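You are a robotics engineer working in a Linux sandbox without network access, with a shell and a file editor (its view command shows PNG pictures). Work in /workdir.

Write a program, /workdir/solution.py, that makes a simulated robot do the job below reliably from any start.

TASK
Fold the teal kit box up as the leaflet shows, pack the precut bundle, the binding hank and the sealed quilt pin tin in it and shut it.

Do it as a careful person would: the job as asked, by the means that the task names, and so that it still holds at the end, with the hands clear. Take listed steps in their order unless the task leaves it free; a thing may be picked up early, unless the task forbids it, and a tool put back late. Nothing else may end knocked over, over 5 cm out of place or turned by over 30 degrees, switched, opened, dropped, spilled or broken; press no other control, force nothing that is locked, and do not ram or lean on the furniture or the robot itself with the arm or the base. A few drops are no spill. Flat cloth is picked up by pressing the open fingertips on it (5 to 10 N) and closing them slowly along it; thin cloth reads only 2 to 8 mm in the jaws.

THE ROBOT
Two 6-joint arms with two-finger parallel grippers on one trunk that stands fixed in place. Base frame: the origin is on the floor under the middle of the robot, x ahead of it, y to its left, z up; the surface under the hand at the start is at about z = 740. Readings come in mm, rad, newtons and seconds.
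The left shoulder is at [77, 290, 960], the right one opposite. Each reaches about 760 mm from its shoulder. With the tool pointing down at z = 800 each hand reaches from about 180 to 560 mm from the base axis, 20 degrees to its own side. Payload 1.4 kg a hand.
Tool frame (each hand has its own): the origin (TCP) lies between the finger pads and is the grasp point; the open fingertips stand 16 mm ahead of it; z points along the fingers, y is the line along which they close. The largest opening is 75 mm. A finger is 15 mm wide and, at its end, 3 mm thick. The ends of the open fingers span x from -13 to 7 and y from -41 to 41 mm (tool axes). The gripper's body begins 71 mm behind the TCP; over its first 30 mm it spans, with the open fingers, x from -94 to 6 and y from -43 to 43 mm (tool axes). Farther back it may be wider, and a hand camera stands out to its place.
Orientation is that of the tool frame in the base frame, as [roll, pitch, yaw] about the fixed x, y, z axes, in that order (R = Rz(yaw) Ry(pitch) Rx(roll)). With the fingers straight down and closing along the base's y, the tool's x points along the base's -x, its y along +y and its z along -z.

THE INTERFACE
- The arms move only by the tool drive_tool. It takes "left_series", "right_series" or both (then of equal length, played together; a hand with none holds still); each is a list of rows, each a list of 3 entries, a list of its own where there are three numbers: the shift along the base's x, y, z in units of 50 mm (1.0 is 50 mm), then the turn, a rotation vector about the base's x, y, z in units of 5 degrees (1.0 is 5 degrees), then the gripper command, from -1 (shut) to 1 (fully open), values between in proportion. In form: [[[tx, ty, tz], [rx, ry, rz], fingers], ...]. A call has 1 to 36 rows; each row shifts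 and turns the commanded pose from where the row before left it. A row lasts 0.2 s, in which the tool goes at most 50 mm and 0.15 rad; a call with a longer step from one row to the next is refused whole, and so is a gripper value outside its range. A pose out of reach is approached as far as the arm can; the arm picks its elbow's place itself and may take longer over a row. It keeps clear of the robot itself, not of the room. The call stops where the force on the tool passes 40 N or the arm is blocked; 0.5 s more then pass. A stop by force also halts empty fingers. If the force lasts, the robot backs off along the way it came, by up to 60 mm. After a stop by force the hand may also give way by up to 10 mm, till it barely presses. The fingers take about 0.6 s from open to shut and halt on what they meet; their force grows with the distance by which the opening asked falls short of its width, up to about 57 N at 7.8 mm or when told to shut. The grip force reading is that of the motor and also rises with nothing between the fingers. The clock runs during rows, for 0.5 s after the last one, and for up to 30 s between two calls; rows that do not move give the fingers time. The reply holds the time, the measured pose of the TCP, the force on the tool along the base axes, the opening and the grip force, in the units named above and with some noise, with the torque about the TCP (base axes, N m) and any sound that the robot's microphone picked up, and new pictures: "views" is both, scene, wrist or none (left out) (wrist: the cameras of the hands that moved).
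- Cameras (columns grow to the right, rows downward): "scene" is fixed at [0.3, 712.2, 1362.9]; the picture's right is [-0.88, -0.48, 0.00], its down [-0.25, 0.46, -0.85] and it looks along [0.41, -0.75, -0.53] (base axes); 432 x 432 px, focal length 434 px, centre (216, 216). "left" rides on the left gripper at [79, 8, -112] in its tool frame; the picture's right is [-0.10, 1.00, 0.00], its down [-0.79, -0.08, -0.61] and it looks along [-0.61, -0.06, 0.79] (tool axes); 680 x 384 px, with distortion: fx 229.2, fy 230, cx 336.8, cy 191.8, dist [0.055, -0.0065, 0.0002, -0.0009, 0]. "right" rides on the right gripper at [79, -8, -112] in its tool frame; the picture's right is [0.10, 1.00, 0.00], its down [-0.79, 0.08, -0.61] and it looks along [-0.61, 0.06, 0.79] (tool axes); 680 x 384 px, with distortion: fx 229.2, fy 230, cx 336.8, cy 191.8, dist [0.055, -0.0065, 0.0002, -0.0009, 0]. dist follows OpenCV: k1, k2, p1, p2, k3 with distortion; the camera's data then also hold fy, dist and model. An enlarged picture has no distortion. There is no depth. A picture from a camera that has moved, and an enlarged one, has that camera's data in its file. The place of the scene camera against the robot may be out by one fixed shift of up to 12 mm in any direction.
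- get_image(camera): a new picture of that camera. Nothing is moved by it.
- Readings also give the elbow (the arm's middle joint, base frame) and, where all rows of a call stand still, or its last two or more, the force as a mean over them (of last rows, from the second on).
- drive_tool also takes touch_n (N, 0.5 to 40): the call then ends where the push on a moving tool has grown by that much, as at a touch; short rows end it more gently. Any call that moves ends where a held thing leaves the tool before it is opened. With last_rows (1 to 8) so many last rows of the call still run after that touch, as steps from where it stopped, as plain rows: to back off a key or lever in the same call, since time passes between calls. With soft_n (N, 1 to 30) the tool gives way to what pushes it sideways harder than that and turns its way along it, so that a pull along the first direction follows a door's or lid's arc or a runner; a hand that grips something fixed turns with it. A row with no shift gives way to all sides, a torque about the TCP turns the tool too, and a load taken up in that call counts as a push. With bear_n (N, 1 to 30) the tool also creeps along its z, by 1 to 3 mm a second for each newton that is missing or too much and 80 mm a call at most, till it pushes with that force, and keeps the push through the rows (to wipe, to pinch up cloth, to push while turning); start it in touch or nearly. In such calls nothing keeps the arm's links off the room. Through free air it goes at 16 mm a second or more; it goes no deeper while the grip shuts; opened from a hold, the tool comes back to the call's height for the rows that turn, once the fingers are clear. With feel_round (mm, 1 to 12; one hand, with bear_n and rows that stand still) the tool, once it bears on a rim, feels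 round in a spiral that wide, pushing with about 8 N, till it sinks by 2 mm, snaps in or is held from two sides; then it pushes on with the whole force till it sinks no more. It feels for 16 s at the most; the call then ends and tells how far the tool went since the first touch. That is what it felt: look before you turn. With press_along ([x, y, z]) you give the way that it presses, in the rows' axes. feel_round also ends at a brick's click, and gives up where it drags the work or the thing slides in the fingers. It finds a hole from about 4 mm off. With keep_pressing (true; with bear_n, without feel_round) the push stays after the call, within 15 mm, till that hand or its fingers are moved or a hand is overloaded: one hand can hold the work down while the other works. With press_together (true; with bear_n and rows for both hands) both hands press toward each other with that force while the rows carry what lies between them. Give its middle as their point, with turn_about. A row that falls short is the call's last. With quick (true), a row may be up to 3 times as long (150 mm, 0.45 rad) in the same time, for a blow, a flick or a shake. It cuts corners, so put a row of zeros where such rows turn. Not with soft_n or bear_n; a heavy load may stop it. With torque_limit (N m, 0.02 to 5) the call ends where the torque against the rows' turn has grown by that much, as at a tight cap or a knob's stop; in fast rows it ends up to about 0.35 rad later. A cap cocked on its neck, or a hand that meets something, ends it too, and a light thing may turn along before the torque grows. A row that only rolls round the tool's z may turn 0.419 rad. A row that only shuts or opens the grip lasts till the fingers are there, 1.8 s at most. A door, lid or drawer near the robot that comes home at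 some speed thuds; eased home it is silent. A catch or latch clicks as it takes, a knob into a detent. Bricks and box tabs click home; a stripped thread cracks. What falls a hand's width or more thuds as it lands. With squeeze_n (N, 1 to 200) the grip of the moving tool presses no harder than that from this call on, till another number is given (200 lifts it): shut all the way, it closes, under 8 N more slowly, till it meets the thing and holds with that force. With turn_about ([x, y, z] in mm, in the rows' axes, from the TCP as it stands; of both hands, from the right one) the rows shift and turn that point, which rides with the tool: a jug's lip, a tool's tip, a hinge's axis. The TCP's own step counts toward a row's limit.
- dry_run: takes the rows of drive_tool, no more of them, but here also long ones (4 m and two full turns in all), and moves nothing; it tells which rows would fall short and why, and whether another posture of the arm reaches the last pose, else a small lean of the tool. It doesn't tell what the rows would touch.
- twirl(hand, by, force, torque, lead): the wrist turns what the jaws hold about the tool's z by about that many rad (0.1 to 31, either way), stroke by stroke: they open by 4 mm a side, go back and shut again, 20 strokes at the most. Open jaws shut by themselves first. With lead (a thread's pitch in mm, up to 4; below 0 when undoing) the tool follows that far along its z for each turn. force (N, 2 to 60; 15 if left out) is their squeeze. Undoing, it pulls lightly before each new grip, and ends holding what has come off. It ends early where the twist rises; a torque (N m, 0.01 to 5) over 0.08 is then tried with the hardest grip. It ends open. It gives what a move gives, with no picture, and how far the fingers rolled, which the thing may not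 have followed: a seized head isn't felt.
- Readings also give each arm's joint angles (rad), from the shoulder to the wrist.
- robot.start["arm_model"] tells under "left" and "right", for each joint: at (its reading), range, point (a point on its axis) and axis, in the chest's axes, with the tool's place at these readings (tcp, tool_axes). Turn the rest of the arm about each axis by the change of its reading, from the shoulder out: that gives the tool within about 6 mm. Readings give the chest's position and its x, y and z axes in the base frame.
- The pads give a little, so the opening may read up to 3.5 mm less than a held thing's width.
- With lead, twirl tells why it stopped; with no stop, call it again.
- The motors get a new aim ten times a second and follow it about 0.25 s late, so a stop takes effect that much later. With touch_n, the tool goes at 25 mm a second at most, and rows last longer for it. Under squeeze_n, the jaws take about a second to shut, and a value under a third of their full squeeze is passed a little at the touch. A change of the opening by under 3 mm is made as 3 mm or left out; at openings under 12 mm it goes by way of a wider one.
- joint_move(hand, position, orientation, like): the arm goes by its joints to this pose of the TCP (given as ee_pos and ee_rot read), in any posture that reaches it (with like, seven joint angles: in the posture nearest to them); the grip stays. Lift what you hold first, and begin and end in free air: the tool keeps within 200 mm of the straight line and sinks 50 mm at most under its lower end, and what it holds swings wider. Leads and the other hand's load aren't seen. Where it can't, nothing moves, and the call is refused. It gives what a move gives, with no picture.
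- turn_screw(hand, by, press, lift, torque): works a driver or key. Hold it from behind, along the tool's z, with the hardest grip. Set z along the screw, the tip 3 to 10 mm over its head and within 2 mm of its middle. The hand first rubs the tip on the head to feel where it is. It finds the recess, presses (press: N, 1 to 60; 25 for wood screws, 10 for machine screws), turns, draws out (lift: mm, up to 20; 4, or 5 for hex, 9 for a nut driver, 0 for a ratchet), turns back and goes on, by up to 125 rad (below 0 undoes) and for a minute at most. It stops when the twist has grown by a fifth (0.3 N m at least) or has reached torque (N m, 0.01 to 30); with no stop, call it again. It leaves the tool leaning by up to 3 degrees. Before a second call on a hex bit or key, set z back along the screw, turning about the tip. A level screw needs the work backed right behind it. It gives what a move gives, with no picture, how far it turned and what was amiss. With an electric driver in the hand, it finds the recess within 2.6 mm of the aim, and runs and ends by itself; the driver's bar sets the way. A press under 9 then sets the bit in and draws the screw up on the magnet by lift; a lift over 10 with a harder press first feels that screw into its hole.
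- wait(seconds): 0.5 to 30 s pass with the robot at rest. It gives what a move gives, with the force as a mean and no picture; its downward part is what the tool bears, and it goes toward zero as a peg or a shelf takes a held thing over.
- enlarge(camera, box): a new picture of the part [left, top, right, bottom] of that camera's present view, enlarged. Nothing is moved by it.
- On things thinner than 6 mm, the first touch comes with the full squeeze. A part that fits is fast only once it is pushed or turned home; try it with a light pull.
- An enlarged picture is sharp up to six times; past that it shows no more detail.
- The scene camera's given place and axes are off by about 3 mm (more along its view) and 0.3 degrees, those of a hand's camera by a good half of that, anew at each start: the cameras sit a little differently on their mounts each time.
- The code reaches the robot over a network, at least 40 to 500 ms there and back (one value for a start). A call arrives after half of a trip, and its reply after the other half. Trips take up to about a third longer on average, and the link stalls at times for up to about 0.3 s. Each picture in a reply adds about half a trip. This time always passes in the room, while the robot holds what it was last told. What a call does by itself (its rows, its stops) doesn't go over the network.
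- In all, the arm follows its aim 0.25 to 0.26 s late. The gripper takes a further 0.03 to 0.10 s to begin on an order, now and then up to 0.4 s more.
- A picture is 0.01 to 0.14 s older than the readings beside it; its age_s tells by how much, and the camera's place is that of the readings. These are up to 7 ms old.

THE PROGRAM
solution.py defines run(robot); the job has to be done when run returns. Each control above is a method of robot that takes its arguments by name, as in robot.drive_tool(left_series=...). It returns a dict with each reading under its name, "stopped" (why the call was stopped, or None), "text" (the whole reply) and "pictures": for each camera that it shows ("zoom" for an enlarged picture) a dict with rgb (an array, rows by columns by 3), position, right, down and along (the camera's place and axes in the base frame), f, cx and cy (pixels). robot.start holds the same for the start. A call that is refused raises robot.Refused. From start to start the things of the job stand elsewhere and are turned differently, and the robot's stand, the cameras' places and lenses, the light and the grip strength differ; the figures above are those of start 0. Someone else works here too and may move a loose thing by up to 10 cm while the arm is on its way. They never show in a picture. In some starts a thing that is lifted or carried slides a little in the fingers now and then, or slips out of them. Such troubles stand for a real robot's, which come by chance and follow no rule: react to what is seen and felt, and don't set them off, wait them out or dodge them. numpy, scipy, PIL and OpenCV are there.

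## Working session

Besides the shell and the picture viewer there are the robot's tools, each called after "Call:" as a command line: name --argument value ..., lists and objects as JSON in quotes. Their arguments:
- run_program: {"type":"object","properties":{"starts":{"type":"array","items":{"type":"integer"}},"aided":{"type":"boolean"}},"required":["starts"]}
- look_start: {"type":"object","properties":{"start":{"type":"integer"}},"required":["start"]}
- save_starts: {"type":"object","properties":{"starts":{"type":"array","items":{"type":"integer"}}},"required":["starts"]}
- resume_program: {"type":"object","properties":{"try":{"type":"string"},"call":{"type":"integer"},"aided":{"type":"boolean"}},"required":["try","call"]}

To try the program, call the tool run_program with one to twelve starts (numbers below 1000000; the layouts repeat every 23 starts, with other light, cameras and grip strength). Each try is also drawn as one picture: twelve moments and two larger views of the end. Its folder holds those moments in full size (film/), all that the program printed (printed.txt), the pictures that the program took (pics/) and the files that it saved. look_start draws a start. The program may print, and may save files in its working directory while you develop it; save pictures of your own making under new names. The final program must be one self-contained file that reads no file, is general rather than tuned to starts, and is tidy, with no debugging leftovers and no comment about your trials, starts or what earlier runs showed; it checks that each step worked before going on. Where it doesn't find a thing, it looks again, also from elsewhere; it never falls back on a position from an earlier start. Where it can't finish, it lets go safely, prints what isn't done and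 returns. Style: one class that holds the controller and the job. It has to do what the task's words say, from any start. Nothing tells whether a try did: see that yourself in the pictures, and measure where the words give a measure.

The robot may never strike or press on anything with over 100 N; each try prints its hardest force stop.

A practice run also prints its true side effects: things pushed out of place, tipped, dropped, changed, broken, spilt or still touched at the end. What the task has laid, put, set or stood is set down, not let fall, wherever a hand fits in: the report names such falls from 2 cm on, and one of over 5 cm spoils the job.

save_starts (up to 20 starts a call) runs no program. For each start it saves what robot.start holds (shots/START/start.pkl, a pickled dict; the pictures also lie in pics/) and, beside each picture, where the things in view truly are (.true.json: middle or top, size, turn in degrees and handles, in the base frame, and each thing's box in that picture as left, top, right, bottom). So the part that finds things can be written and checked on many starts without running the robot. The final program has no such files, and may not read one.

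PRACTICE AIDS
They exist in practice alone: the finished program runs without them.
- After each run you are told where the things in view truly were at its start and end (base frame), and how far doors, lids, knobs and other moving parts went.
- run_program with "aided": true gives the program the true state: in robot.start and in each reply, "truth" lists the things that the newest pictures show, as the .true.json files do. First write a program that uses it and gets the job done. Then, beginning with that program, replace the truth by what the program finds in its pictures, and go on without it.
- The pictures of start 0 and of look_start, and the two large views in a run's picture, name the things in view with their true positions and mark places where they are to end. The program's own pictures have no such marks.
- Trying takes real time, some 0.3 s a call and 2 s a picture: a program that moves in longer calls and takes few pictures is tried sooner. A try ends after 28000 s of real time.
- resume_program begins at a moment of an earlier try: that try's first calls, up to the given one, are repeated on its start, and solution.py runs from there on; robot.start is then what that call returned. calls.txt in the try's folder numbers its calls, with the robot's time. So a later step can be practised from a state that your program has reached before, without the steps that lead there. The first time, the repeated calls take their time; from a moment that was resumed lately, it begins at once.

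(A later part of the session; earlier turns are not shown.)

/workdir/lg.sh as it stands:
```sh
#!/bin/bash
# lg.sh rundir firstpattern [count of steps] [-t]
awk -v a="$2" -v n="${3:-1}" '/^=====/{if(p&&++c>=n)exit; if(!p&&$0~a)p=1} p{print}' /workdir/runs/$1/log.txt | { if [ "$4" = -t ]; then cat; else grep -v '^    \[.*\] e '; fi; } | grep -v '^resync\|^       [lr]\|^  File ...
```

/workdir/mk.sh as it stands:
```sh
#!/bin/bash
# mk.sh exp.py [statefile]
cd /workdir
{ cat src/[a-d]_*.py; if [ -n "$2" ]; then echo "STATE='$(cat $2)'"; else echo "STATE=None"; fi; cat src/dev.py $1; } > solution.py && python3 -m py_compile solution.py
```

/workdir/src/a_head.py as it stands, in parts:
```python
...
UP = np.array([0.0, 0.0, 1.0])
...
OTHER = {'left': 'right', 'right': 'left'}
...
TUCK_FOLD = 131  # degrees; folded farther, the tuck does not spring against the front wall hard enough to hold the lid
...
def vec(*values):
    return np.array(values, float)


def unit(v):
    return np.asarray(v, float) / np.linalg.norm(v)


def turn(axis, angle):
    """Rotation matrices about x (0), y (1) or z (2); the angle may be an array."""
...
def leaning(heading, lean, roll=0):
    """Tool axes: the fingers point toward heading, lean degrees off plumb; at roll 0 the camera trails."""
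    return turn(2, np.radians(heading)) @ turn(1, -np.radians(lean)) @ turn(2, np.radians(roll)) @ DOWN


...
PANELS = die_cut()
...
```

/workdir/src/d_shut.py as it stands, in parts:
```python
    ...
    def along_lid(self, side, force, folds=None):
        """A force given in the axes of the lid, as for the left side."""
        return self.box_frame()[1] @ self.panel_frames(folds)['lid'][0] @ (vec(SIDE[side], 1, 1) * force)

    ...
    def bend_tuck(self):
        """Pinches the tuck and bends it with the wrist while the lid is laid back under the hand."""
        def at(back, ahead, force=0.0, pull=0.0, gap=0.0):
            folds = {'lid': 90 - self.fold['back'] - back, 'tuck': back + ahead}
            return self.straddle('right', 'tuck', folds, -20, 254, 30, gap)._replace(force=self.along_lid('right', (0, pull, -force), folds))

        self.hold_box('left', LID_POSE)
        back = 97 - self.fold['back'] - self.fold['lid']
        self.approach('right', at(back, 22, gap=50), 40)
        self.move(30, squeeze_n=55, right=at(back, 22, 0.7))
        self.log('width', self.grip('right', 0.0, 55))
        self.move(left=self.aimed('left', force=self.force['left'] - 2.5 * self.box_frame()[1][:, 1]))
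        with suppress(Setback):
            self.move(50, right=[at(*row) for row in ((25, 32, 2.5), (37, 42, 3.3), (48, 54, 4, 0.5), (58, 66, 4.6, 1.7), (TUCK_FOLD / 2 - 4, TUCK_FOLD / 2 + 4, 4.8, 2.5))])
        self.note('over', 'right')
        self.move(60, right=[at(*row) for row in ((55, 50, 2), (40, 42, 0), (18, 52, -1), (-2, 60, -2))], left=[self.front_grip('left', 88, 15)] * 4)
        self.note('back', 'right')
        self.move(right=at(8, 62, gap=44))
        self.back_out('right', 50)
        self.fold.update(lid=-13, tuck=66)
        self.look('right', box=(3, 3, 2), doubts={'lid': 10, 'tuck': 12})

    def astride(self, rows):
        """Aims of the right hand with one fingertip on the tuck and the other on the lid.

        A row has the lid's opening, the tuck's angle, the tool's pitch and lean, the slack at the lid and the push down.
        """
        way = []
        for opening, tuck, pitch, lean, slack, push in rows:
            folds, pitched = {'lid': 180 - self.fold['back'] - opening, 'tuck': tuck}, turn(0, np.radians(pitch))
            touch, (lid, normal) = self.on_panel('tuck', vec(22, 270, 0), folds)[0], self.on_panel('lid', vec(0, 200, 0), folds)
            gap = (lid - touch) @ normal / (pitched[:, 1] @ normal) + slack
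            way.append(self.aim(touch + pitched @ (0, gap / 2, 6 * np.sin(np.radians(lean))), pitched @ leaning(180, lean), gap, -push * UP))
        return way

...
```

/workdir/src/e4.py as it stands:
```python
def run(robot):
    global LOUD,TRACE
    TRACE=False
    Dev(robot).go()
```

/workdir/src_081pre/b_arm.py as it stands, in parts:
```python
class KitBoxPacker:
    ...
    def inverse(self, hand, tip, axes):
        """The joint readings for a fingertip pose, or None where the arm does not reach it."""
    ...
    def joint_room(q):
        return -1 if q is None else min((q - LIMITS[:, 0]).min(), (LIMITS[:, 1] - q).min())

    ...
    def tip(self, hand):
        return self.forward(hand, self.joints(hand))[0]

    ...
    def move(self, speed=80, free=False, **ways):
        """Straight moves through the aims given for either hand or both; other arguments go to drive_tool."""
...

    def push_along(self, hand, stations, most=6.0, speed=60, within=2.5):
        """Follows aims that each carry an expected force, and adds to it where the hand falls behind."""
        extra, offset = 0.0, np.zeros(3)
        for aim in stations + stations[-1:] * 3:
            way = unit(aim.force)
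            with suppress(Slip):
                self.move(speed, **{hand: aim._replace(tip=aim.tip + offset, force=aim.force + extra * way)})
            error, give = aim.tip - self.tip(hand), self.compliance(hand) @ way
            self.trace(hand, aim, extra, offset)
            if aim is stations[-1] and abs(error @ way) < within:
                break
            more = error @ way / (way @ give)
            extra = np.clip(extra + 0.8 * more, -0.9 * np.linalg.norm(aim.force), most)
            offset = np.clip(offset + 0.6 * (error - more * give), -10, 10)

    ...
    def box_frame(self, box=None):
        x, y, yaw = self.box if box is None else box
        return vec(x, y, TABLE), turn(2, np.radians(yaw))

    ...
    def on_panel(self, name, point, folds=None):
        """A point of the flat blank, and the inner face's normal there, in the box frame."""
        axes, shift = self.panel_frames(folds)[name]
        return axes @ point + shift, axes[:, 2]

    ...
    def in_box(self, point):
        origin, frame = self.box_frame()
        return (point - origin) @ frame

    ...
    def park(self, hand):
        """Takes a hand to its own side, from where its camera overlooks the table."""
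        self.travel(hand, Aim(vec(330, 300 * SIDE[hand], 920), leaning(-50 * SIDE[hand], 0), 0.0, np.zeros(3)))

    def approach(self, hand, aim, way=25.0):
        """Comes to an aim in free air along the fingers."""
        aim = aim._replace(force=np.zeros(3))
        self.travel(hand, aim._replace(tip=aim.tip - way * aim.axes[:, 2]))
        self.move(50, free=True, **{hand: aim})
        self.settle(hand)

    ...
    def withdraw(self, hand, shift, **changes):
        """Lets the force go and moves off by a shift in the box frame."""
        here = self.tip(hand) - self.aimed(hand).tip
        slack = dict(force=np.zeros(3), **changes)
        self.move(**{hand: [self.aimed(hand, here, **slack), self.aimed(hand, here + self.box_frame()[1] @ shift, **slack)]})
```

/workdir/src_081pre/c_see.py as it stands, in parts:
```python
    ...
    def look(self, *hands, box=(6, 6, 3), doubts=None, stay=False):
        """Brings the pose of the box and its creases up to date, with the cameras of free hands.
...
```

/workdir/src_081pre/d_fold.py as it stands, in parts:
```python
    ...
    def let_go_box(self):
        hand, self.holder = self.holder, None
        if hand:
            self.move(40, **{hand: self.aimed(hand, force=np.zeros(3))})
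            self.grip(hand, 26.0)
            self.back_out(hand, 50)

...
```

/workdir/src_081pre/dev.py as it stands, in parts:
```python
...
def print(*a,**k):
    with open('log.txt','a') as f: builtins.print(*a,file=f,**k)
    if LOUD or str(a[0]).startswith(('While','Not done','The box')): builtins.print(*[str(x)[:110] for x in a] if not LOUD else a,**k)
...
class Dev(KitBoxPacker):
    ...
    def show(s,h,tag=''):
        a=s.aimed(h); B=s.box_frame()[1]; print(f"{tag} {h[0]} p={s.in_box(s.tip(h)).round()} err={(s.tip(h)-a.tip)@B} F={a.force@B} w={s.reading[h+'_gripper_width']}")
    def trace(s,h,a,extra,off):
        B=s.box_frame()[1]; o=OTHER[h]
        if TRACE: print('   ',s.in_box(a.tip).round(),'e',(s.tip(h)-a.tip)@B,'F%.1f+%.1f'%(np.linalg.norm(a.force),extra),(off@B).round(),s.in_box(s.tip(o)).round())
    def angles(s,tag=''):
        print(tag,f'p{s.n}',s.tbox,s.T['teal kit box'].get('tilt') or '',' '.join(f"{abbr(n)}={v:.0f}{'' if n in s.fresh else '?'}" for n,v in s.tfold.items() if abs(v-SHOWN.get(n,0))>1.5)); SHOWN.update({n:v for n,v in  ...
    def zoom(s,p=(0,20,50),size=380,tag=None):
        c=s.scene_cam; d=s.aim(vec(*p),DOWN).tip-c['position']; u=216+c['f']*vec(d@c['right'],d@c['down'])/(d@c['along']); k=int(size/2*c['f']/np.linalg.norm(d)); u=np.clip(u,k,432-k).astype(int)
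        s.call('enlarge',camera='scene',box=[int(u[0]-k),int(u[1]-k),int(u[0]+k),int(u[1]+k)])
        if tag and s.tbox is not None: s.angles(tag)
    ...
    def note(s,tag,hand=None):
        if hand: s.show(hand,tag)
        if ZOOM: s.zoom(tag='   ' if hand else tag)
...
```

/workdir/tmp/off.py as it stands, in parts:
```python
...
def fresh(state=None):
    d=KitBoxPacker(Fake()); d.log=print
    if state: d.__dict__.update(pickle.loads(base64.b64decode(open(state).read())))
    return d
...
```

View /workdir/tmp/a.png

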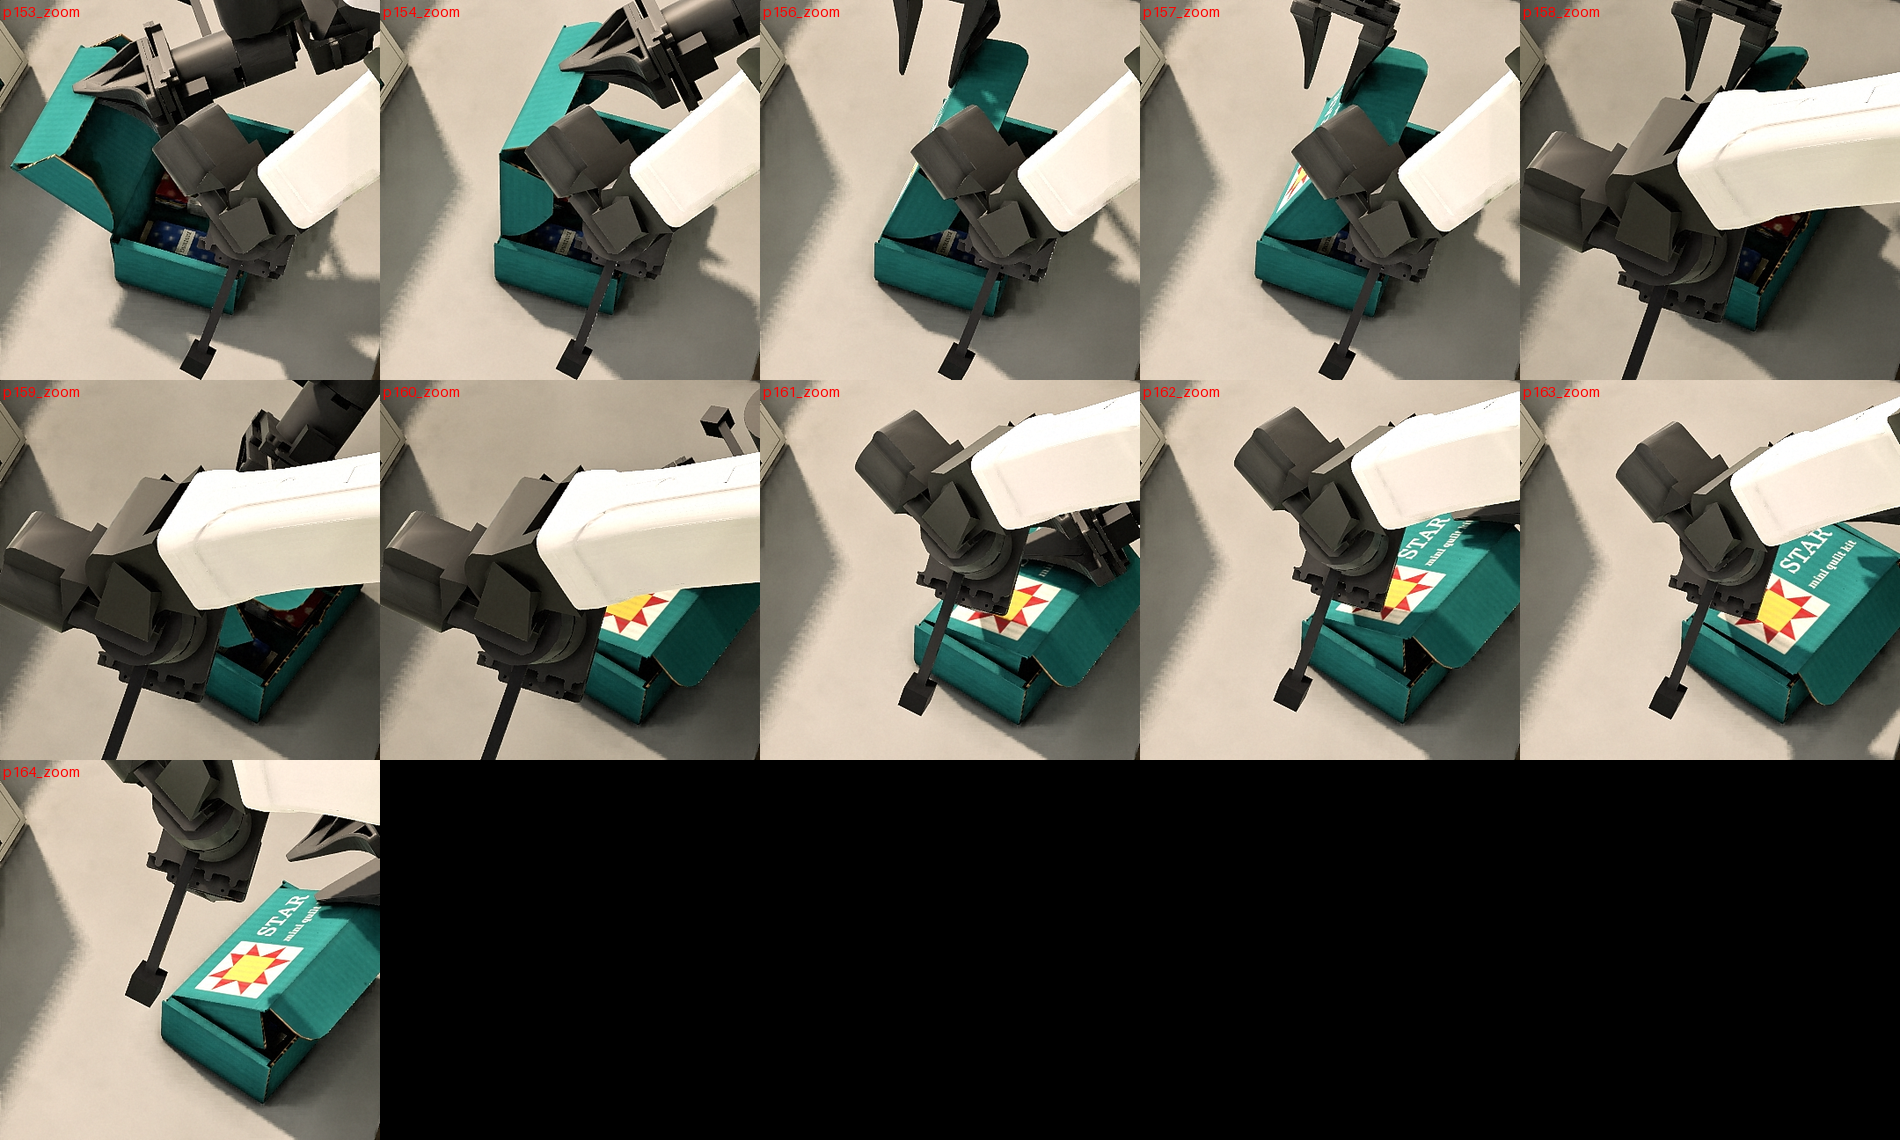

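```bash
cd /workdir
sed -n '/def front_grip/,$p' src/d_fold.py
```

```text
    def front_grip(self, hand, angle=None, force=0.0):
        """The aim of a hand that pinches the front wall on its own side."""
        angle = self.fold['front'] if angle is None else angle
        point = self.on_panel('front', vec(-45, -91, 1.5), {'front': angle})[0]
        return self.aim(*sided(hand, point, turn(0, np.radians(90 - angle)) @ leaning(0, 44)), 0.0,
                        force * vec(0.15 * SIDE[hand], 0, -1))

    def let_go_box(self):
        hand, self.holder = self.holder, None
        if hand:
            self.move(40, **{hand: self.aimed(hand, force=np.zeros(3))})
            self.grip(hand, 26.0)
            self.back_out(hand, 50)

    def hold_box(self, hand, goal):
        """Has a hand slide the box to a pose by its front wall and hold it down there."""
        other, known = OTHER[hand], self.holder == hand
        if not known:
            self.let_go_box()
            self.park(other)
            self.look(hand, box=(5, 5, 3), doubts={'front': 6})
            self.approach(hand, self.front_grip(hand)._replace(gap=34.0), 70)
            if not 1 < self.grip(hand, 0.0) < 4.5:
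                raise Setback('the front wall is not between the fingers')
            self.holder = hand
        if (np.abs(pose_change(self.box, goal)) > (12, 18, 6)).any():
            way, known = [self.front_grip(hand) for _ in self.sliding(goal)], False
            self.move(70, **{hand: [aim._replace(tip=aim.tip + 2 * UP) for aim in way] + way[-1:]})
        self.move(40, **{hand: self.front_grip(hand, 87, 15)})
        if not known:
            self.look(other, box=(8, 8, 4), doubts={name: 8 for name in ('back', 'lid', f'{other} wing')})

    def tip_box(self, hand, degrees):
        """The aim at which a hand that pinches the front wall has tipped the box toward its own side."""
        pivot = self.aim(vec(-(98 if self.fold[f'{hand} inner'] > 45 else 219) * SIDE[hand], 0, 0), DOWN).tip
        swing, level = spin(self.box_frame()[1][:, 1] * -np.radians(degrees) * SIDE[hand]), self.front_grip(hand)
        return level._replace(tip=pivot + swing @ (level.tip - pivot), axes=swing @ level.axes, force=0.4 * UP)

    def fold_ear(self, side, wall, angle=170):
        self.hold_box(OTHER[side], SIDE_POSE)
        name = f'{side} {wall} ear'
        table = {'back': ((-72, 88, 62, 20, 49, 55), (-25, 88, 43, 18, 48, 75), (150, 88, 43, 38, 54, 103)),
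                 'front': ((-35, -88, 43, 25, 48, 8), (150, -88, 43, 1, 50, 8))}[wall]
        way = self.arc(name, table, np.linspace(self.fold[name] - {'back': 32, 'front': 24}[wall], angle - 6, 13), 0.1, side)
        self.approach(side, way[0])
        self.push_along(side, way[1:], most=4)
        self.note('over', side)
        self.go_back(side, way[6:])
        self.back_out(side)
        self.fold[name] = 88
        self.look(side, box=(3, 3, 2), doubts={'back': 8, name: 12})

    def right_back_wall(self, side):
        table = (40, -84, 42, 6, 59, 90), (90, -84, 42, 0, 59, 90)
        way = self.arc('back', table, np.linspace(self.fold['back'] - 28, 86, 4), 0.1, side)
        self.approach(side, way[0], 45)
        self.push_along(side, [aim._replace(force=1.5 * unit(aim.force)) for aim in way[1:]], most=1.5)
        self.note('upright', side)
        self.go_back(side, way[1:])
        self.back_out(side, 45)
        self.fold['back'] = 88
        self.note('free', side)

    def rolling(self, side, rows):
        """Aims for rolling a side wall; a row has the leading fingertip's place, the tool's tilt and pitch, the gap and the force."""
        way = []
        for x, y, z, tilt, pitch, gap, fx, fz in rows:
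            tilted = turn(1, -np.radians(tilt))
            point, axes = sided(side, vec(x, y, z) - tilted[:, 0] * gap / 2, tilted @ leaning(90, pitch))
            way.append(self.aim(point, axes, gap, (fx * SIDE[side], 0, fz)))
        return way

    def fold_side(self, side):
        self.hold_box(OTHER[side], SIDE_POSE)
        if self.fold['back'] < 88 and not self.is_rolled(OTHER[side]):
            self.right_back_wall(side)
        self.raise_side(side)
        self.roll_side(side)
        self.look(side, box=(5, 5, 3), doubts={f'{side} outer': 8, f'{side} top': 9, f'{side} inner': 9, 'lid': 6})

    def is_rolled(self, side):
        return self.fold[f'{side} outer'] > 80 and self.fold[f'{side} top'] + self.fold[f'{side} inner'] > 160

    def raise_side(self, side):
        holder, way = OTHER[side], self.rolling(side, (
            (-202, 3, 6, 50, 30, 0, 0.1, 0.3), (-203, 3, 25, 50, 30, 0, 0.2, 1), (-194, 3, 50, 50, 30, 0, 0.5, 1),
            (-174, 3, 74, 50, 30, 20, 0.9, 0.8), (-149, 3, 92, 50, 32, 50, 1.2, 0.6), (-124, 3, 101, 50, 34, 72, 1.5, 0.3),
            (-102, 3, 103, 50, 36, 72, 1.8, 0)))
        self.move(40, **{holder: self.tip_box(holder, 7)})
        self.get_under(side, way[0], (-30 * SIDE[side], 0, 0))
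        self.move(40, **{holder: [self.front_grip(holder), self.front_grip(holder, 86, 15)]})
        self.note('down', side)
        self.push_along(side, way[1:], most=2, within=4)
        self.move(40, **{holder: self.front_grip(holder, 90, 15)})
        self.note('up', side)

    def roll_side(self, side):
        self.push_along(side, self.rolling(side, (
            (-89, 3, 104, 50, 40, 72, 2.5, -0.5), (-77, 3, 101, 50, 40, 72, 2.5, -1.2), (-66, 3, 94, 50, 40, 72, 2.5, -2.5),
            (-55, 6, 79, 42, 41, 63, 1.5, -3), (-50, 10, 62, 30, 43, 59, 1, -3.5))), most=3, within=4)
        for aim in self.rolling(side, (
                (-53, 14, 44, 18, 45, 51, 1, -3.5), (-61, 17, 29, 5, 47, 42, 1, -2.5), (-72, 18, 20, -5, 48, 31, 0.5, -0.5))):
            with suppress(Setback):
                self.move(40, **{side: aim})
        self.note('low', side)
        for squeeze in (30, 35, 40, 40):
            with suppress(Setback):
                self.move(15, squeeze_n=squeeze, **{side: self.rolling(side, [(-93, 18, 24, 2, 48, 0, 0, 2.5)] * 2)})
            width = self.grip(side, 0.0, squeeze)
            self.note('pinch', side)
            self.log('width', width, self.grip(side, 0.0, 5), self.reading[side + '_grip_force'])
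            if width < 11:
                break
        self.press_side(side)

    def press_side(self, side):
        """Presses on the rolled wall with the palm until its tabs are home, first pinching it lightly and then not."""
        for gap, forces in ((0.0, (6, 12, 18, 24)), (30.0, (8, 16))):
            if gap:
                self.move(40, **{side: self.aimed(side, self.tip(side) - self.aimed(side).tip, force=np.zeros(3))})
                self.grip(side, gap)
            heard = self.clicks
            for force in forces:
                aim, = self.rolling(side, [(-94.5, 18, 21 - 0.7 * force, 0, 48, 0, 0, 0)])
                with suppress(Setback):
                    self.move(20, **{side: aim._replace(gap=gap, force=force * self.box_frame()[1] @ (0, 0.3, -1))})
                self.note('press %s' % self.reading[side + '_contact_force'], side)
                if self.clicks > heard + 1:
                    break
        self.move(40, **{side: self.aimed(side, self.tip(side) - self.aimed(side).tip, force=np.zeros(3))})
        self.back_out(side, 65)
        self.fold.update({f'{side} {panel}': 90 for panel in ('outer', 'top', 'inner', 'front ear', 'back ear')}, front=89, back=89)
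```

```bash
cd /workdir; python3 - <<'E'
p='src/d_shut.py'; s=open(p).read()
s=s[:s.index('    def astride')]+'''    def opening(self):
        return 180 - self.fold['back'] - self.fold['lid']

    def astride(self, opening, tuck, on_tuck=34, on_lid=20, seat=0.0, press=1.3):
        """The aim of the right hand with one fingertip on the tuck and the other on the lid, so far from their crease.

        It pushes toward the lid's hinge with seat and shuts the lid with press.
        """
        folds = {'lid': 180 - self.fold['back'] - opening, 'tuck': tuck}
        front, back = (self.on_panel(name, vec(10, 231.7 + way, 0), folds)[0] for name, way in (('tuck', on_tuck), ('lid', -on_lid)))
        pitched, lean = turn(0, np.arctan2(back[2] - front[2], back[1] - front[1])), np.interp(opening, (50, 100), (36, 60))
        aim = self.aim((front + back) / 2 + pitched[:, 2] * 6 * np.sin(np.radians(lean)), pitched @ leaning(180, lean))
        return aim._replace(gap=np.linalg.norm(back - front), force=self.along_lid('left', (0, -seat, press), folds))

    def lower_lid(self):
        """Takes the roof that lid and tuck form between the fingertips and brings it down until the tuck nears the front wall."""
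        start, tuck = self.opening(), self.fold['tuck']
        way = [self.astride(opening, tuck + np.interp(opening, (36, 75, 90, 105), (5, 14, 16, 8)), np.interp(opening, (36, 100), (34, 28)),
                            np.interp(opening, (36, 100), (20, 16)), np.interp(opening, (36, 90), (1, 2.5)), np.interp(opening, (36, 90), (1.3, 0.4)))
               for opening in np.linspace(start, 36, 2 + int(max(start - 36, 0) / 10))]
        first = self.astride(start, tuck, np.interp(start, (36, 100), (34, 28)), np.interp(start, (36, 100), (20, 16)))
        self.approach('right', first._replace(tip=first.tip - 14 * unit(first.axes[:, 2] - self.box_frame()[1][:, 0] * (self.box_frame()[1][:, 0] @ first.axes[:, 2]))), 30)
        self.note('above', 'right')
        for aim in way:
            self.move(40, right=aim)
            self.note('roof', 'right')
        self.fold.update(lid=144 - self.fold['back'], tuck=tuck + 5)

    def shut_lid(self):
        self.let_go_box()
        self.park('left')
        self.lower_lid()
        self.look('left', box=(10, 10, 4), doubts={'lid': 5, 'tuck': 8})
        stop = self.aim(vec(0, 63, 42), turn(0, np.radians(-20)) @ leaning(0, 45))
        self.approach('left', stop._replace(tip=stop.tip + 15 * self.box_frame()[1][:, 1]), 30)
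        self.move(20, left=stop)
        self.note('stop', 'left')
        for row in (36, 85, 34, 20, 2.5), (36, 100, 33, 20, 4), (35, 112, 32, 20, 5), (33, 121, 31, 20, 5.5), (25, 121, 31, 20, 5), (17, 121, 31, 20, 5):
            with suppress(Slip):
                self.move(25, squeeze_n=25, right=self.astride(*row))
            self.note('seat', 'right')
        self.show('left')
        for opening, press in (17, 2), (8, 5), (-1, 12):
            aim = self.astride(opening, 90, 30, 20, 0, press)
            pitched = turn(0, np.radians(30))
            point = self.on_panel('lid', vec(10, 211, 0), {'lid': 180 - self.fold['back'] - opening})[0]
            with suppress(Slip):
                self.move(25, right=self.aim(point + pitched @ (0, -26, 3), pitched @ leaning(180, 36), 52.0, -press * UP))
            self.note('press', 'right')
        self.withdraw('left', (-20, 25, 30))
        self.withdraw('right', (20, -15, 70))
        self.note('off', 'right')
        self.fold.update(lid=180 - self.fold['back'], tuck=90)
        self.look('left', 'right', box=(10, 10, 4), doubts={'lid': 9})
'''
s=s.replace("(TUCK_FOLD / 2 - 4, TUCK_FOLD / 2 + 4, 4.8, 2.5))])","(60, 68, 4.7, 2.2))])").replace("lid=-13, tuck=66","lid=-13, tuck=65")
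open(p,'w').write(s)
p='src/a_head.py'; s=open(p).read()
import re
s=re.sub(r"TUCK_FOLD = .*\n","",s); open(p,'w').write(s)
E
cat > tmp/w4.py <<'E'
exec(open('/workdir/tmp/off.py').read())
d=fresh(); d.table_edge=330; d.fold.update({n:90 for n in PANELS if n!='base'},lid=-13,tuck=66)
for box in ((428,0,-90),(400,0,-90),(455,0,-90),(380,20,-108),(380,-20,-72)):
    d.box=vec(*box); out=[]
    for o in (105,90,75,60,48,36):
        a=d.astride(o,66+np.interp(o,(36,75,90,105),(5,14,16,8)),np.interp(o,(36,100),(34,28)),np.interp(o,(36,100),(20,16))); out.append((round(a.gap),round(float(d.joint_room(d.inverse('right',a.tip,a.axes))),2)))
    for r in (36,100,33,20),(33,121,31,20),(17,121,31,20):
        a=d.astride(*r); out.append((round(a.gap),round(float(d.joint_room(d.inverse('right',a.tip,a.axes))),2)))
    print(box,out)
    print('   stop',[round(float(d.joint_room(d.inverse('left',*d.aim(vec(0,63,42),turn(0,np.radians(p))@leaning(0,l))[:2]))),2) for p in (-20,-10,0) for l in (35,45,55,65)])
E
python3 tmp/w4.py
```

```text
(428, 0, -90) [(38, -1.0), (37, -1.0), (39, 0.27), (42, 0.63), (44, 0.88), (46, 1.11), (38, 0.8), (29, 0.58), (29, 0.26)]
   stop [-1.0, 0.05, 0.37, 0.4, 0.24, 0.48, 0.61, 0.46, 0.61, 0.76, 0.67, 0.51]
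(400, 0, -90) [(38, -1.0), (37, -1.0), (39, 0.42), (42, 0.71), (44, 0.94), (46, 1.0), (38, 0.71), (29, 0.5), (29, 0.22)]
   stop [0.09, 0.39, 0.55, 0.41, 0.51, 0.7, 0.62, 0.47, 0.79, 0.85, 0.69, 0.53]
(455, 0, -90) [(38, -1.0), (37, -1.0), (39, -1.0), (42, 0.53), (44, 0.81), (46, 1.11), (38, 0.89), (29, 0.66), (29, 0.31)]
   stop [-1.0, -1.0, -1.0, 0.36, -1.0, 0.2, 0.43, 0.45, 0.39, 0.57, 0.67, 0.5]
(380, 20, -108) [(38, 0.27), (37, 0.51), (39, 0.75), (42, 1.01), (44, 1.13), (46, 0.97), (38, 0.81), (29, 0.7), (29, 0.61)]
   stop [-1.0, -1.0, 0.07, 0.19, 0.33, 0.43, 0.49, 0.4, 0.7, 0.7, 0.58, 0.4]
(380, -20, -72) [(38, -1.0), (37, -1.0), (39, -1.0), (42, 0.35), (44, 0.68), (46, 0.79), (38, 0.64), (29, 0.36), (29, -1.0)]
   stop [0.74, 0.79, 0.7, 0.63, 0.93, 0.92, 0.81, 0.72, 1.09, 1.05, 0.93, 0.81]
```

```bash
cd /workdir; cat > tmp/w4.py <<'E'
exec(open('/workdir/tmp/off.py').read())
d=fresh(); d.table_edge=330; d.fold.update({n:90 for n in PANELS if n!='base'},lid=-13,tuck=66)
for box in ((440,0,-90),(428,0,-90),(415,0,-98)):
  d.box=vec(*box); print(box)
  for o,p in ((105,-52),(105,-42),(90,-38),(75,-25)):
    a=d.astride(o,74,28,16); print(o,p,[[round(float(d.joint_room(d.inverse('right',a.tip,d.box_frame()[1]@turn(0,np.radians(p))@leaning(180-k,l)))),2) for l in (30,45,60,75)] for k in (0,15,30)])
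E
python3 tmp/w4.py
```

```text
(440, 0, -90)
105 -52 [[-1.0, -1.0, -1.0, -1.0], [-1.0, -1.0, -1.0, 0.35], [-1.0, -1.0, -1.0, 0.5]]
105 -42 [[-1.0, -1.0, -1.0, 0.06], [-1.0, -1.0, -1.0, 0.42], [-1.0, -1.0, -1.0, 0.7]]
90 -38 [[-1.0, -1.0, -1.0, 0.19], [-1.0, -1.0, 0.21, 0.45], [-1.0, -1.0, 0.47, 0.74]]
75 -25 [[-1.0, -1.0, 0.44, 0.25], [-1.0, 0.3, 0.63, 0.52], [-1.0, 0.5, 0.87, 0.83]]
(428, 0, -90)
105 -52 [[-1.0, -1.0, -1.0, -1.0], [-1.0, -1.0, -1.0, 0.38], [-1.0, -1.0, -1.0, 0.6]]
105 -42 [[-1.0, -1.0, -1.0, 0.17], [-1.0, -1.0, -1.0, 0.42], [-1.0, -1.0, 0.14, 0.71]]
90 -38 [[-1.0, -1.0, -1.0, 0.19], [-1.0, -1.0, 0.34, 0.45], [-1.0, -1.0, 0.56, 0.74]]
75 -25 [[-1.0, 0.04, 0.44, 0.26], [-1.0, 0.42, 0.64, 0.53], [-1.0, 0.59, 0.88, 0.84]]
(415, 0, -98)
105 -52 [[-1.0, -1.0, -1.0, 0.18], [-1.0, -1.0, 0.15, 0.45], [-1.0, -1.0, 0.31, 0.74]]
105 -42 [[-1.0, -1.0, -1.0, 0.23], [-1.0, -1.0, 0.43, 0.51], [-1.0, -1.0, 0.57, 0.81]]
90 -38 [[-1.0, -1.0, 0.38, 0.27], [-1.0, 0.06, 0.6, 0.56], [-1.0, 0.25, 0.85, 0.86]]
75 -25 [[-1.0, 0.48, 0.49, 0.36], [0.14, 0.71, 0.72, 0.66], [0.25, 0.81, 0.99, 0.85]]
```

```bash
cd /workdir; python3 - <<'E'
p='src/d_shut.py'; s=open(p).read()
a=s.index('    def astride'); b=s.index('    def shut_lid')
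s=s[:a]+'''    def astride(self, opening, tuck, seat=0.0, press=1.3, off=0.0):
        """The aim of the right hand with one fingertip on the tuck and the other on the lid, or so far off them.

        It pushes toward the lid's hinge with seat and shuts the lid with press.
        """
        folds, high = {'lid': 180 - self.fold['back'] - opening, 'tuck': tuck}, np.clip((opening - 45) / 55, 0, 1)
        front, back = (self.on_panel(name, vec(10, y, 0), folds)[0] for name, y in (('tuck', 265 - 4 * high), ('lid', 212 + 3 * high)))
        pitched, lean, skew = turn(0, np.arctan2(back[2] - front[2], back[1] - front[1])), 36 + 35 * high, 18 * high
        aim = self.aim((front + back) / 2 + pitched[:, 2] * (off + 6 * np.sin(np.radians(lean))), pitched @ leaning(180 - skew, lean))
        return aim._replace(gap=np.linalg.norm(back - front), force=self.along_lid('left', (0, -seat, press), folds))

    def lower_lid(self):
        """Takes the roof that lid and tuck form between the fingertips and brings it down until the tuck nears the front wall."""
        start, tuck = self.opening(), self.fold['tuck']
        self.approach('right', self.astride(start, tuck, off=14), 30)
        self.note('above', 'right')
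        for opening in np.linspace(start, 36, 2 + int(max(start - 36, 0) / 10)):
            more, seat, press = (np.interp(opening, (36, 75, 90, 105), row) for row in ((5, 14, 16, 8), (1, 2.2, 2.5, 1), (1.3, 0.7, 0.4, 0)))
            self.move(40, right=self.astride(opening, tuck + more, seat, press))
            self.note('roof', 'right')
        self.fold.update(lid=144 - self.fold['back'], tuck=tuck + 5)

'''+s[b:]
s=s.replace("(36, 85, 34, 20, 2.5), (36, 100, 33, 20, 4), (35, 112, 32, 20, 5), (33, 121, 31, 20, 5.5), (25, 121, 31, 20, 5), (17, 121, 31, 20, 5)","(36, 85, 2.5), (36, 100, 4), (35, 112, 5), (33, 121, 5.5), (25, 121, 5), (17, 121, 5)")
s=s.replace("            aim = self.astride(opening, 90, 30, 20, 0, press)\n","").replace("@ leaning(0, 45))","@ leaning(0, 55))").replace("np.radians(-20))","np.radians(-16))")
open(p,'w').write(s)
E
./mk.sh src/e4.py runs/080_start17/state_714.txt
```

```text
(no output)
```

Call:
resume_program --try "080_start17" --call 714 --aided true

```text
start 17: the program ran to its end; ended at 1462 s after 107 calls; force stops 0; side effects: none; picture: runs/082_start17/film.png
truly, at the start (base frame, mm): teal kit box middle [351.0, 81.0, 741.0], turned -112.0 degrees; precut bundle middle [540.0, -211.0, 749.0], turned -17.0 degrees; teal kit box inside top [354.0, 79.0, 743.0], turned -112.0 degrees; binding hank middle [369.0, 431.0, 748.0], turned 140.0 degrees; sealed quilt pin tin middle [334.0, -304.0, 748.0], turned -49.0 degrees; teal kit box right inner wall middle [280.0, -97.0, 741.0], turned to 0.0 degrees (shut 90.0, open 0.0); teal kit box right wall top middle [291.0, -68.0, 741.0], turned to 0.0 degrees (shut 90.0, open 0.0); teal kit box right outer wall middle [303.0, -38.0, 741.0],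 turned to -0.0 degrees (shut 90.0, open 0.0); teal kit box right back ear middle [386.0, -64.0, 741.0], turned to 0.0 degrees (shut 90.0, open 0.0); teal kit box front wall middle [269.0, 113.0, 741.0], turned to 0.0 degrees (shut 90.0, open 0.0); teal kit box left front ear middle [315.0, 225.0, 741.0], turned to -0.0 degrees (shut 90.0, open 0.0); teal kit box right front ear middle [225.0, 0.0, 741.0], turned to -0.0 degrees (shut 90.0, open 0.0); teal kit box left outer wall middle [398.0, 199.0, 741.0], turned to -0.0 degrees (shut 90.0, open 0.0); teal kit box right lid wing middle [474.0, -85.0, 741.0], turned to 0.0 degrees (shut 90.0, open 0.0); teal kit box left wall top middle [410.0, 229.0, 741.0], turned to 0.0 degrees (shut 90.0, open 0.0); teal kit box back wall middle [433.0, 48.0, 741.0], turned to -0.0 degrees (shut 90.0, open 0.0)
truly, at the end (base frame, mm): teal kit box middle [449.0, 7.0, 741.0], turned -75.0 degrees; binding hank middle [445.0, 53.0, 751.0], turned 105.0 degrees; teal kit box left lid wing middle [426.0, 90.0, 821.0], turned to 92.9 degrees (shut 90.0, open 0.0); teal kit box left wall top middle [424.0, 99.0, 800.0], turned to 80.2 degrees (shut 90.0, open 0.0); folded t-shirt middle [380.0, -495.0, 771.0], turned -89.0 degrees; folded t-shirt middle [383.0, -491.0, 750.0], turned -91.0 degrees; teal kit box left outer wall middle [423.0, 102.0, 771.0], turned to 89.6 degrees (shut 90.0, open 0.0); teal kit box left inner wall middle [425.0, 96.0, 772.0], turned to 99.0 degrees (shut 90.0, open 0.0); teal kit box right outer wall middle [475.0, -88.0, 771.0], turned to 89.7 degrees (shut 90.0, open 0.0); teal kit box tuck flap middle [397.0, -7.0, 865.0], turned to 58.3 degrees (shut 90.0, open 0.0); teal kit box lid middle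 [463.0, 11.0, 836.0], turned to 49.3 degrees (shut 90.0, open 0.0); teal kit box front wall middle [393.0, -8.0, 770.0], turned to 91.3 degrees (shut 90.0, open 0.0); teal kit box back wall middle [506.0, 23.0, 771.0], turned to 90.9 degrees (shut 90.0, open 0.0)
truly, parts that move: teal kit box right inner wall turns from 90 (shut) to 0 (open) degrees: 0 at the start, 0 to 101 on the way, 101 at the end; teal kit box right wall top turns from 90 (shut) to 0 (open) degrees: 0 at the start, 0 to 78.3 on the way, 78.2 at the end; teal kit box right outer wall turns from 90 (shut) to 0 (open) degrees: -0 at the start, -0 to 89.7 on the way, 89.7 at the end; teal kit box right back ear turns from 90 (shut) to 0 (open) degrees: 0 at the start, 0 to 0 on the way, 0 at the end; teal kit box front wall turns from 90 (shut) to 0 (open) degrees: 0 at the start, 0 to 91.4 on the way, 91.3 at the end; teal kit box left front ear turns from 90 (shut) to 0 (open) degrees: -0 at the start, -0 to 89.5 on the way, 89.5 at the end; teal kit box right front ear turns from 90 (shut) to 0 (open) degrees: -0 at the start, -0 to 89.5 on the way, 89.5 at the end; teal kit box left outer wall turns from 90 (shut) to 0 (open) degrees: -0 at the start, -0 to 89.6 on the way, 89.6 at the end
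While trying to shut the lid: the box is not to be made out in the pictures.
The box is folded, packed and shut.
ft@714 sl@734
```

```bash
cd /workdir; ./lg.sh 082_start17 'fold the tuck' 3 | grep -v moved | tr '\n' '~' | sed 's/~ p/ p/g' | tr '~' '\n'
```

```text
===== fold the tuck @714 t=1254 p151
 seen 198 239 [2.1 1.7 0.4 1.2 1.8 1 ] []
look p152 [433.9 10.6 -89.3] [0.9 0.6 -1.3] back=87/90 lid=-6/-9 lbe=84/90 lt=92/80 rw=96/93 rt=101/78 ri=81/101
width 2.0
over r p=[23 144 127] err=[3.3 3.1 1.5] F=[-0 4.3 -3 ] w=2.0 p153 [433 9 -88] front=87 back=84 lid=-51 tuck=126 lfe=90 lbe=90 lw=93 lo=90 lt=80 li=99 rfe=90? rbe=90? rw=93 ro=90? rt=78? ri=101?
back r p=[21 38 184] err=[0.6 -0.8 -1.3] F=[0 -2 -0.1] w=2.0 p154 [432 9 -89] back=91 lid=-1 tuck=59
 seen 221 261 [1.8 1.6 0.4 1.3 0.8] []
look p155 [433.6 8.9 -89.3] [1.6 -0.1 -0.3] lid=-8/-12 tuck=66/64 lbe=84/90 lt=92/80 rt=101/78 ri=81/101
===== shut the lid @734 t=1291 p155
 >> ["left hand out of reach, approached as far as the arm can: row 1 (row 1: the arm can't take that pose from this posture; short by 0.0 m
above r p=[9 86 183] err=[-0.7 0.6 -0.8] F=[0 0 0] w=41.1 p156 [433 16 -89] lid=-13 tuck=64
roof r p=[11 75 167] err=[1.5 2.7 -7.1] F=[0 -0.4 -1.4] w=38.2 p157 [433 16 -89] lid=-4
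roof r p=[10 52 167] err=[0.1 -0.9 -5.9] F=[0 -0.4 -2.4] w=38.2 p158 [433 16 -89] lid=7
roof r p=[13 28 163] err=[2.9 -5.8 -7.2] F=[-0 -0.2 -2.4] w=38.2 p159 [433 16 -89] lid=18
roof r p=[11 14 160] err=[1.2 -2.5 -4.2] F=[-0 -0.1 -2.3] w=41.3 p160 [433 16 -89] lid=21 tuck=75
roof r p=[10 0 154] err=[0.1 -0.1 -1.5] F=[0 0 -2] w=41.3 p161 [433 16 -89] lid=25 tuck=81
roof r p=[11 -12 143] err=[0.6 2.1 -0.7] F=[-0 0.1 -1.9] w=44.4 p162 [433 16 -89] lid=31 tuck=83
roof r p=[11 -23 132] err=[0.7 3.8 1.2] F=[-0 0.1 -1.7] w=44.4 p163 [433 16 -89] lid=40
roof r p=[10 -35 118] err=[0.4 2.4 1.7] F=[0 0 -1.6] w=44.4 p164 [433 16 -89] lid=50 tuck=80
 seen 214 248 [2.2 2.1 0.4 1.2 1.9] []
look p165 [432.8 12.8 -89.2] [-0.2 -3.2 -0.2] lid=50/50 tuck=85/80 lfe=108/90 lw=126/93 lt=91/80 rt=102/78 ri=81/101
stop l p=[0 65 43] err=[0.4 1.6 0.8] F=[0 0 0] w=0.0 p166 [433 16 -89] 
seat r p=[16 -41 108] err=[6.2 -0.8 -4.8] F=[-0 1.3 -2.5] w=41.5 p167 [432 15 -89] lid=57
seat r p=[21 -39 101] err=[10.5 -1.9 -9.4] F=[0 2.5 -3.4] w=37.6 p168 [436 15 -88] lid=61 tuck=84
seat r p=[22 -39 90] err=[11.9 -3.6 -16.7] F=[0 3.4 -3.9] w=34.7 p169 [440 14 -86] lid=68 tuck=88
seat r p=[25 -41 81] err=[15.2 -6.4 -22.4] F=[0 3.9 -4.1] w=32.0 p170 [441 13 -86] front=89 lid=73
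seat r p=[24 -42 74] err=[13.7 -1.8 -16.1] F=[0 4 -3.3] w=32.0 p171 [444 13 -84] front=91 lid=76
seat r p=[19 -41 72] err=[9.2 2.2 -4 ] F=[0 4.4 -2.7] w=32.0 p172 [448 13 -83] 
 l p=[2 78 46] err=[1.9 14.7 4.5] F=[0 0 0] w=0.0
press r p=[9 -51 81] err=[-0.9 6.3 2.6] F=[0 0 -2] w=52.4 p173 [442 14 -82] lid=74 tuck=65
press r p=[15 -64 56] err=[5.3 -3.7 -7.3] F=[0 0 -5] w=52.5 p174 [440 13 -82] lid=86 tuck=57
press r p=[10 -60 51] err=[-0.2 1.1 2 ] F=[0 0 -12] w=52.9 p175 [440 14 -82] tuck=46
off r p=[27 -72 124] err=[-2.7 3 2.7] F=[0 0 0] w=52.4 p176 [438 13 -81] lid=52 tuck=58
 seen 222 398 [1.5 1.3 0.3 0.9] []
 seen 393 760 [1 0.9 0.2 0.7] []
 seen 595 1163 [0.9 0.7 0.2 0.6] []
 seen 958 1604 [0.7 0.6 0.1 0.4] []
While trying to shut the lid: the box is not to be made out in the pictures.
 at look:933 < look:1759 < shut_lid:1441
The box is folded, packed and shut.
```

```bash
cd /workdir; grep '>>' runs/082_start17/log.txt | cut -c1-400; sed -n 735,745p runs/082_start17/calls.txt; grep -c 'out of reach' runs/080_start*/log.txt; grep -h 'out of reach' runs/080_start*/log.txt | cut -c1-260 | head -5
```

```text
  >> ["left hand out of reach, approached as far as the arm can: row 1 (row 1: the arm can't take that pose from this posture; short by 0.0 mm and 0.052 rad)"]
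735 1294.9 s drive_tool
736 1296.5 s drive_tool
737 1298.1 s drive_tool
738 1302.8 s drive_tool
739 1303.6 s joint_move
740 1311.5 s drive_tool
741 1313.1 s drive_tool
742 1313.9 s joint_move
743 1315.1 s drive_tool
744 1315.9 s drive_tool
745 1316.7 s drive_tool
runs/080_start0/log.txt:1
runs/080_start13/log.txt:0
runs/080_start14/log.txt:0
runs/080_start17/log.txt:3
runs/080_start2/log.txt:0
runs/080_start21/log.txt:0
runs/080_start5/log.txt:0
runs/080_start9/log.txt:1
  >> ["right hand out of reach, approached as far as the arm can: row 1 (row 1: the arm can't take that pose from this posture; short by 0.0 mm and 0.052 rad)"]
  >> ["right hand out of reach, approached as far as the arm can: row 1 (row 1: the arm can't take that pose from this posture; short by 0.0 mm and 0.07 rad)"]
  >> ["right hand out of reach, approached as far as the arm can: row 1 (row 1: the arm can't take that pose from this posture; short by 0.0 mm and 0.07 rad)"]
  >> ["right hand out of reach, approached as far as the arm can: row 1 (row 1: the arm can't take that pose from this posture; short by 0.0 mm and 0.052 rad)"]
  >> ["left hand out of reach, approached as far as the arm can: row 1 (row 1: the arm can't take that pose from this posture; short by 0.0 mm and 0.052 rad)"]
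```

```bash
cd /workdir; grep -A4 '>>' runs/082_start17/log.txt | cut -c1-150; for s in 17 9 0; do grep -B2 -A2 'out of reach' runs/080_start$s/log.txt | cut -c1-100; done; grep -n "out of reach" src/*.py solution.py | cut -c1-140
```

```text
  >> ["left hand out of reach, approached as far as the arm can: row 1 (row 1: the arm can't take that pose from this posture; short by 0.0 mm and 0.0
resync left [  0.7 -58.2  30.9 -37.6  20.1 -18.2]
       left [ -2.3 -18.2  14.9 -14.6  11.1  -7.2]
resync right [  8.3  41.  -45.7  32.   18.1   6.8]
       right [  8.3  36.  -34.7  31.   18.1   6.8]
down r p=[255. 341.   3.] err=[ 4.3 -5.4 -2.4] F=[ 0.  0. -2.] w=54.6
    p35 [ 351.   81. -112.]  
  >> ["right hand out of reach, approached as far as the arm can: row 1 (row 1: the arm can't take t
===== put the pin tin aside @87 t=169 p35
resync right [30.8 29.  11.9  9.4 68.4  9.6]
--
down r p=[352. 260.   9.] err=[-0.4  1.1  3.6] F=[ 0.  0. -2.] w=46.2
    p39 [ 351.   81. -112.]  
  >> ["right hand out of reach, approached as far as the arm can: row 1 (row 1: the arm can't take t
===== start the front and the back wall @111 t=206 p39
resync right [  9.6  34.8 -80.3 121.4   9.9 -15.9]
--
down r p=[31. 11. 13.] err=[-0.6 -0.5  4.7] F=[ 0.  0. -2.] w=54.2
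    p115 [460.  -2. -89.]  
  >> ["right hand out of reach, approached as far as the arm can: row 1 (row 1: the arm can't take t
resync right [ 25.    2.8  36.8 -43.   39.4 -24.5]
       right [  8.    2.8   8.8 -18.   20.4 -12.5]
down l p=[-40.   8.   9.] err=[-0.7 -3.   1.1] F=[ 0.  0. -2.] w=41.6
    p121 [448.   1. -89.]  
  >> ["left hand out of reach, approached as far as the arm can: row 1 (row 1: the arm can't take th
resync left [ 28.9  13.8  11.  -16.1  32.  -22.5]
       left [  5.9  13.8  11.  -14.1  14.  -17.5]
look p95 [463.    5.8 -93.1] [11.  -8.2 -1.1] lid=-7/-9 lo=90/90 lt=92/83 li=90/96 rt=96/90
===== pack the precut bundle @459 t=911 p95
  >> ["right hand out of reach, approached as far as the arm can: row 1 (row 1: the arm can't take t
resync right [  -1.1   60.3 -108.4   66.7   11.7  -31.5]
       right [ -2.1  30.3 -15.4  26.7  11.7 -10.5]
src/b_arm.py:157:            if reply['stopped'] or 'out of reach' in reply['text']:
src/b_arm.py:159:                reason = reply['stopped'] or 'out of reach'
src/lib0.py:83:            if s.r['stopped'] or 'out of reach' in s.r['text']:
src/lib1.py:103:            if s.r['stopped'] or 'out of reach' in s.r['text']:
solution.py:342:            if reply['stopped'] or 'out of reach' in reply['text']:
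solution.py:344:                reason = reply['stopped'] or 'out of reach'
```

```bash
cd /workdir; python3 - <<'E'
p='src/b_arm.py'; s=open(p).read()
old=s[s.index("    def push_along"):s.index("            error, give = ")]
new='''    def push_along(self, hand, stations, most=6.0, speed=60, within=2.5, stop=None):
        """Follows aims that each carry an expected force, and adds to it where the hand falls behind.

        At the aim stop, the other hand pushes against it along the box's y.
        """
        extra, offset, depth = 0.0, np.zeros(3), self.box_frame()[1][:, 1]
        for aim in stations + stations[-1:] * 3:
            way = unit(aim.force)
            ways = {hand: aim._replace(tip=aim.tip + offset, force=aim.force + extra * way)}
            if stop:
                ways[OTHER[hand]] = stop._replace(force=-0.9 * depth * (depth @ ways[hand].force))
            with suppress(Slip):
                self.move(speed, **ways)
'''
s=s.replace(old,new); open(p,'w').write(s)
p='src/d_shut.py'; s=open(p).read()
a=s.index("        for row in (36, 85, 2.5)"); b=s.index("        for opening, press in")
s=s[:a]+'''        way = [self.astride(*row) for row in ((37, 82, 2.2, 0.9), (37, 92, 3.4, 0.6), (37, 102, 4.5, 0.3), (37, 112, 5.5, 0.1), (36, 121, 6, 0.1))]
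        self.push_along('right', way, most=3, speed=30, stop=stop)
        self.note('seat', 'right')
        self.show('left')
        way = [self.astride(opening, 121, 6, 0.2) for opening in (36, 30, 24, 17)]
        self.push_along('right', way, most=3, speed=30, stop=stop)
        self.note('low', 'right')
        self.show('left')
'''+s[b:]
s=s.replace("52.0, -press * UP))","52.0, -press * UP), left=stop)")
s=s.replace("""        self.fold.update(lid=-13, tuck=65)
        self.look('right', box=(3, 3, 2), doubts={'lid': 10, 'tuck': 12})""","""        self.fold.update(lid=-13, tuck=65)
        self.let_go_box()
        self.look('left', 'right', box=(5, 5, 3), doubts={'lid': 10, 'tuck': 12})""")
open(p,'w').write(s)
p='src/dev.py'; s=open(p).read()
s=s.replace("s.in_box(s.tip(o)).round())\n","s.in_box(s.tip(o)).round())\n        if TRACE==2: s.zoom(tag='   ')\n")
open(p,'w').write(s)
E
sed -i 's/TRACE=False/TRACE=2/' src/e4.py; cat > lg2.sh <<'E'
#!/bin/bash
/workdir/lg.sh "$@" | grep -v moved | tr '\n' '~' | sed 's/~ p/ p/g' | tr '~' '\n'
E
chmod +x lg2.sh; ./mk.sh src/e4.py runs/080_start17/state_714.txt
```

```text
(no output)
```

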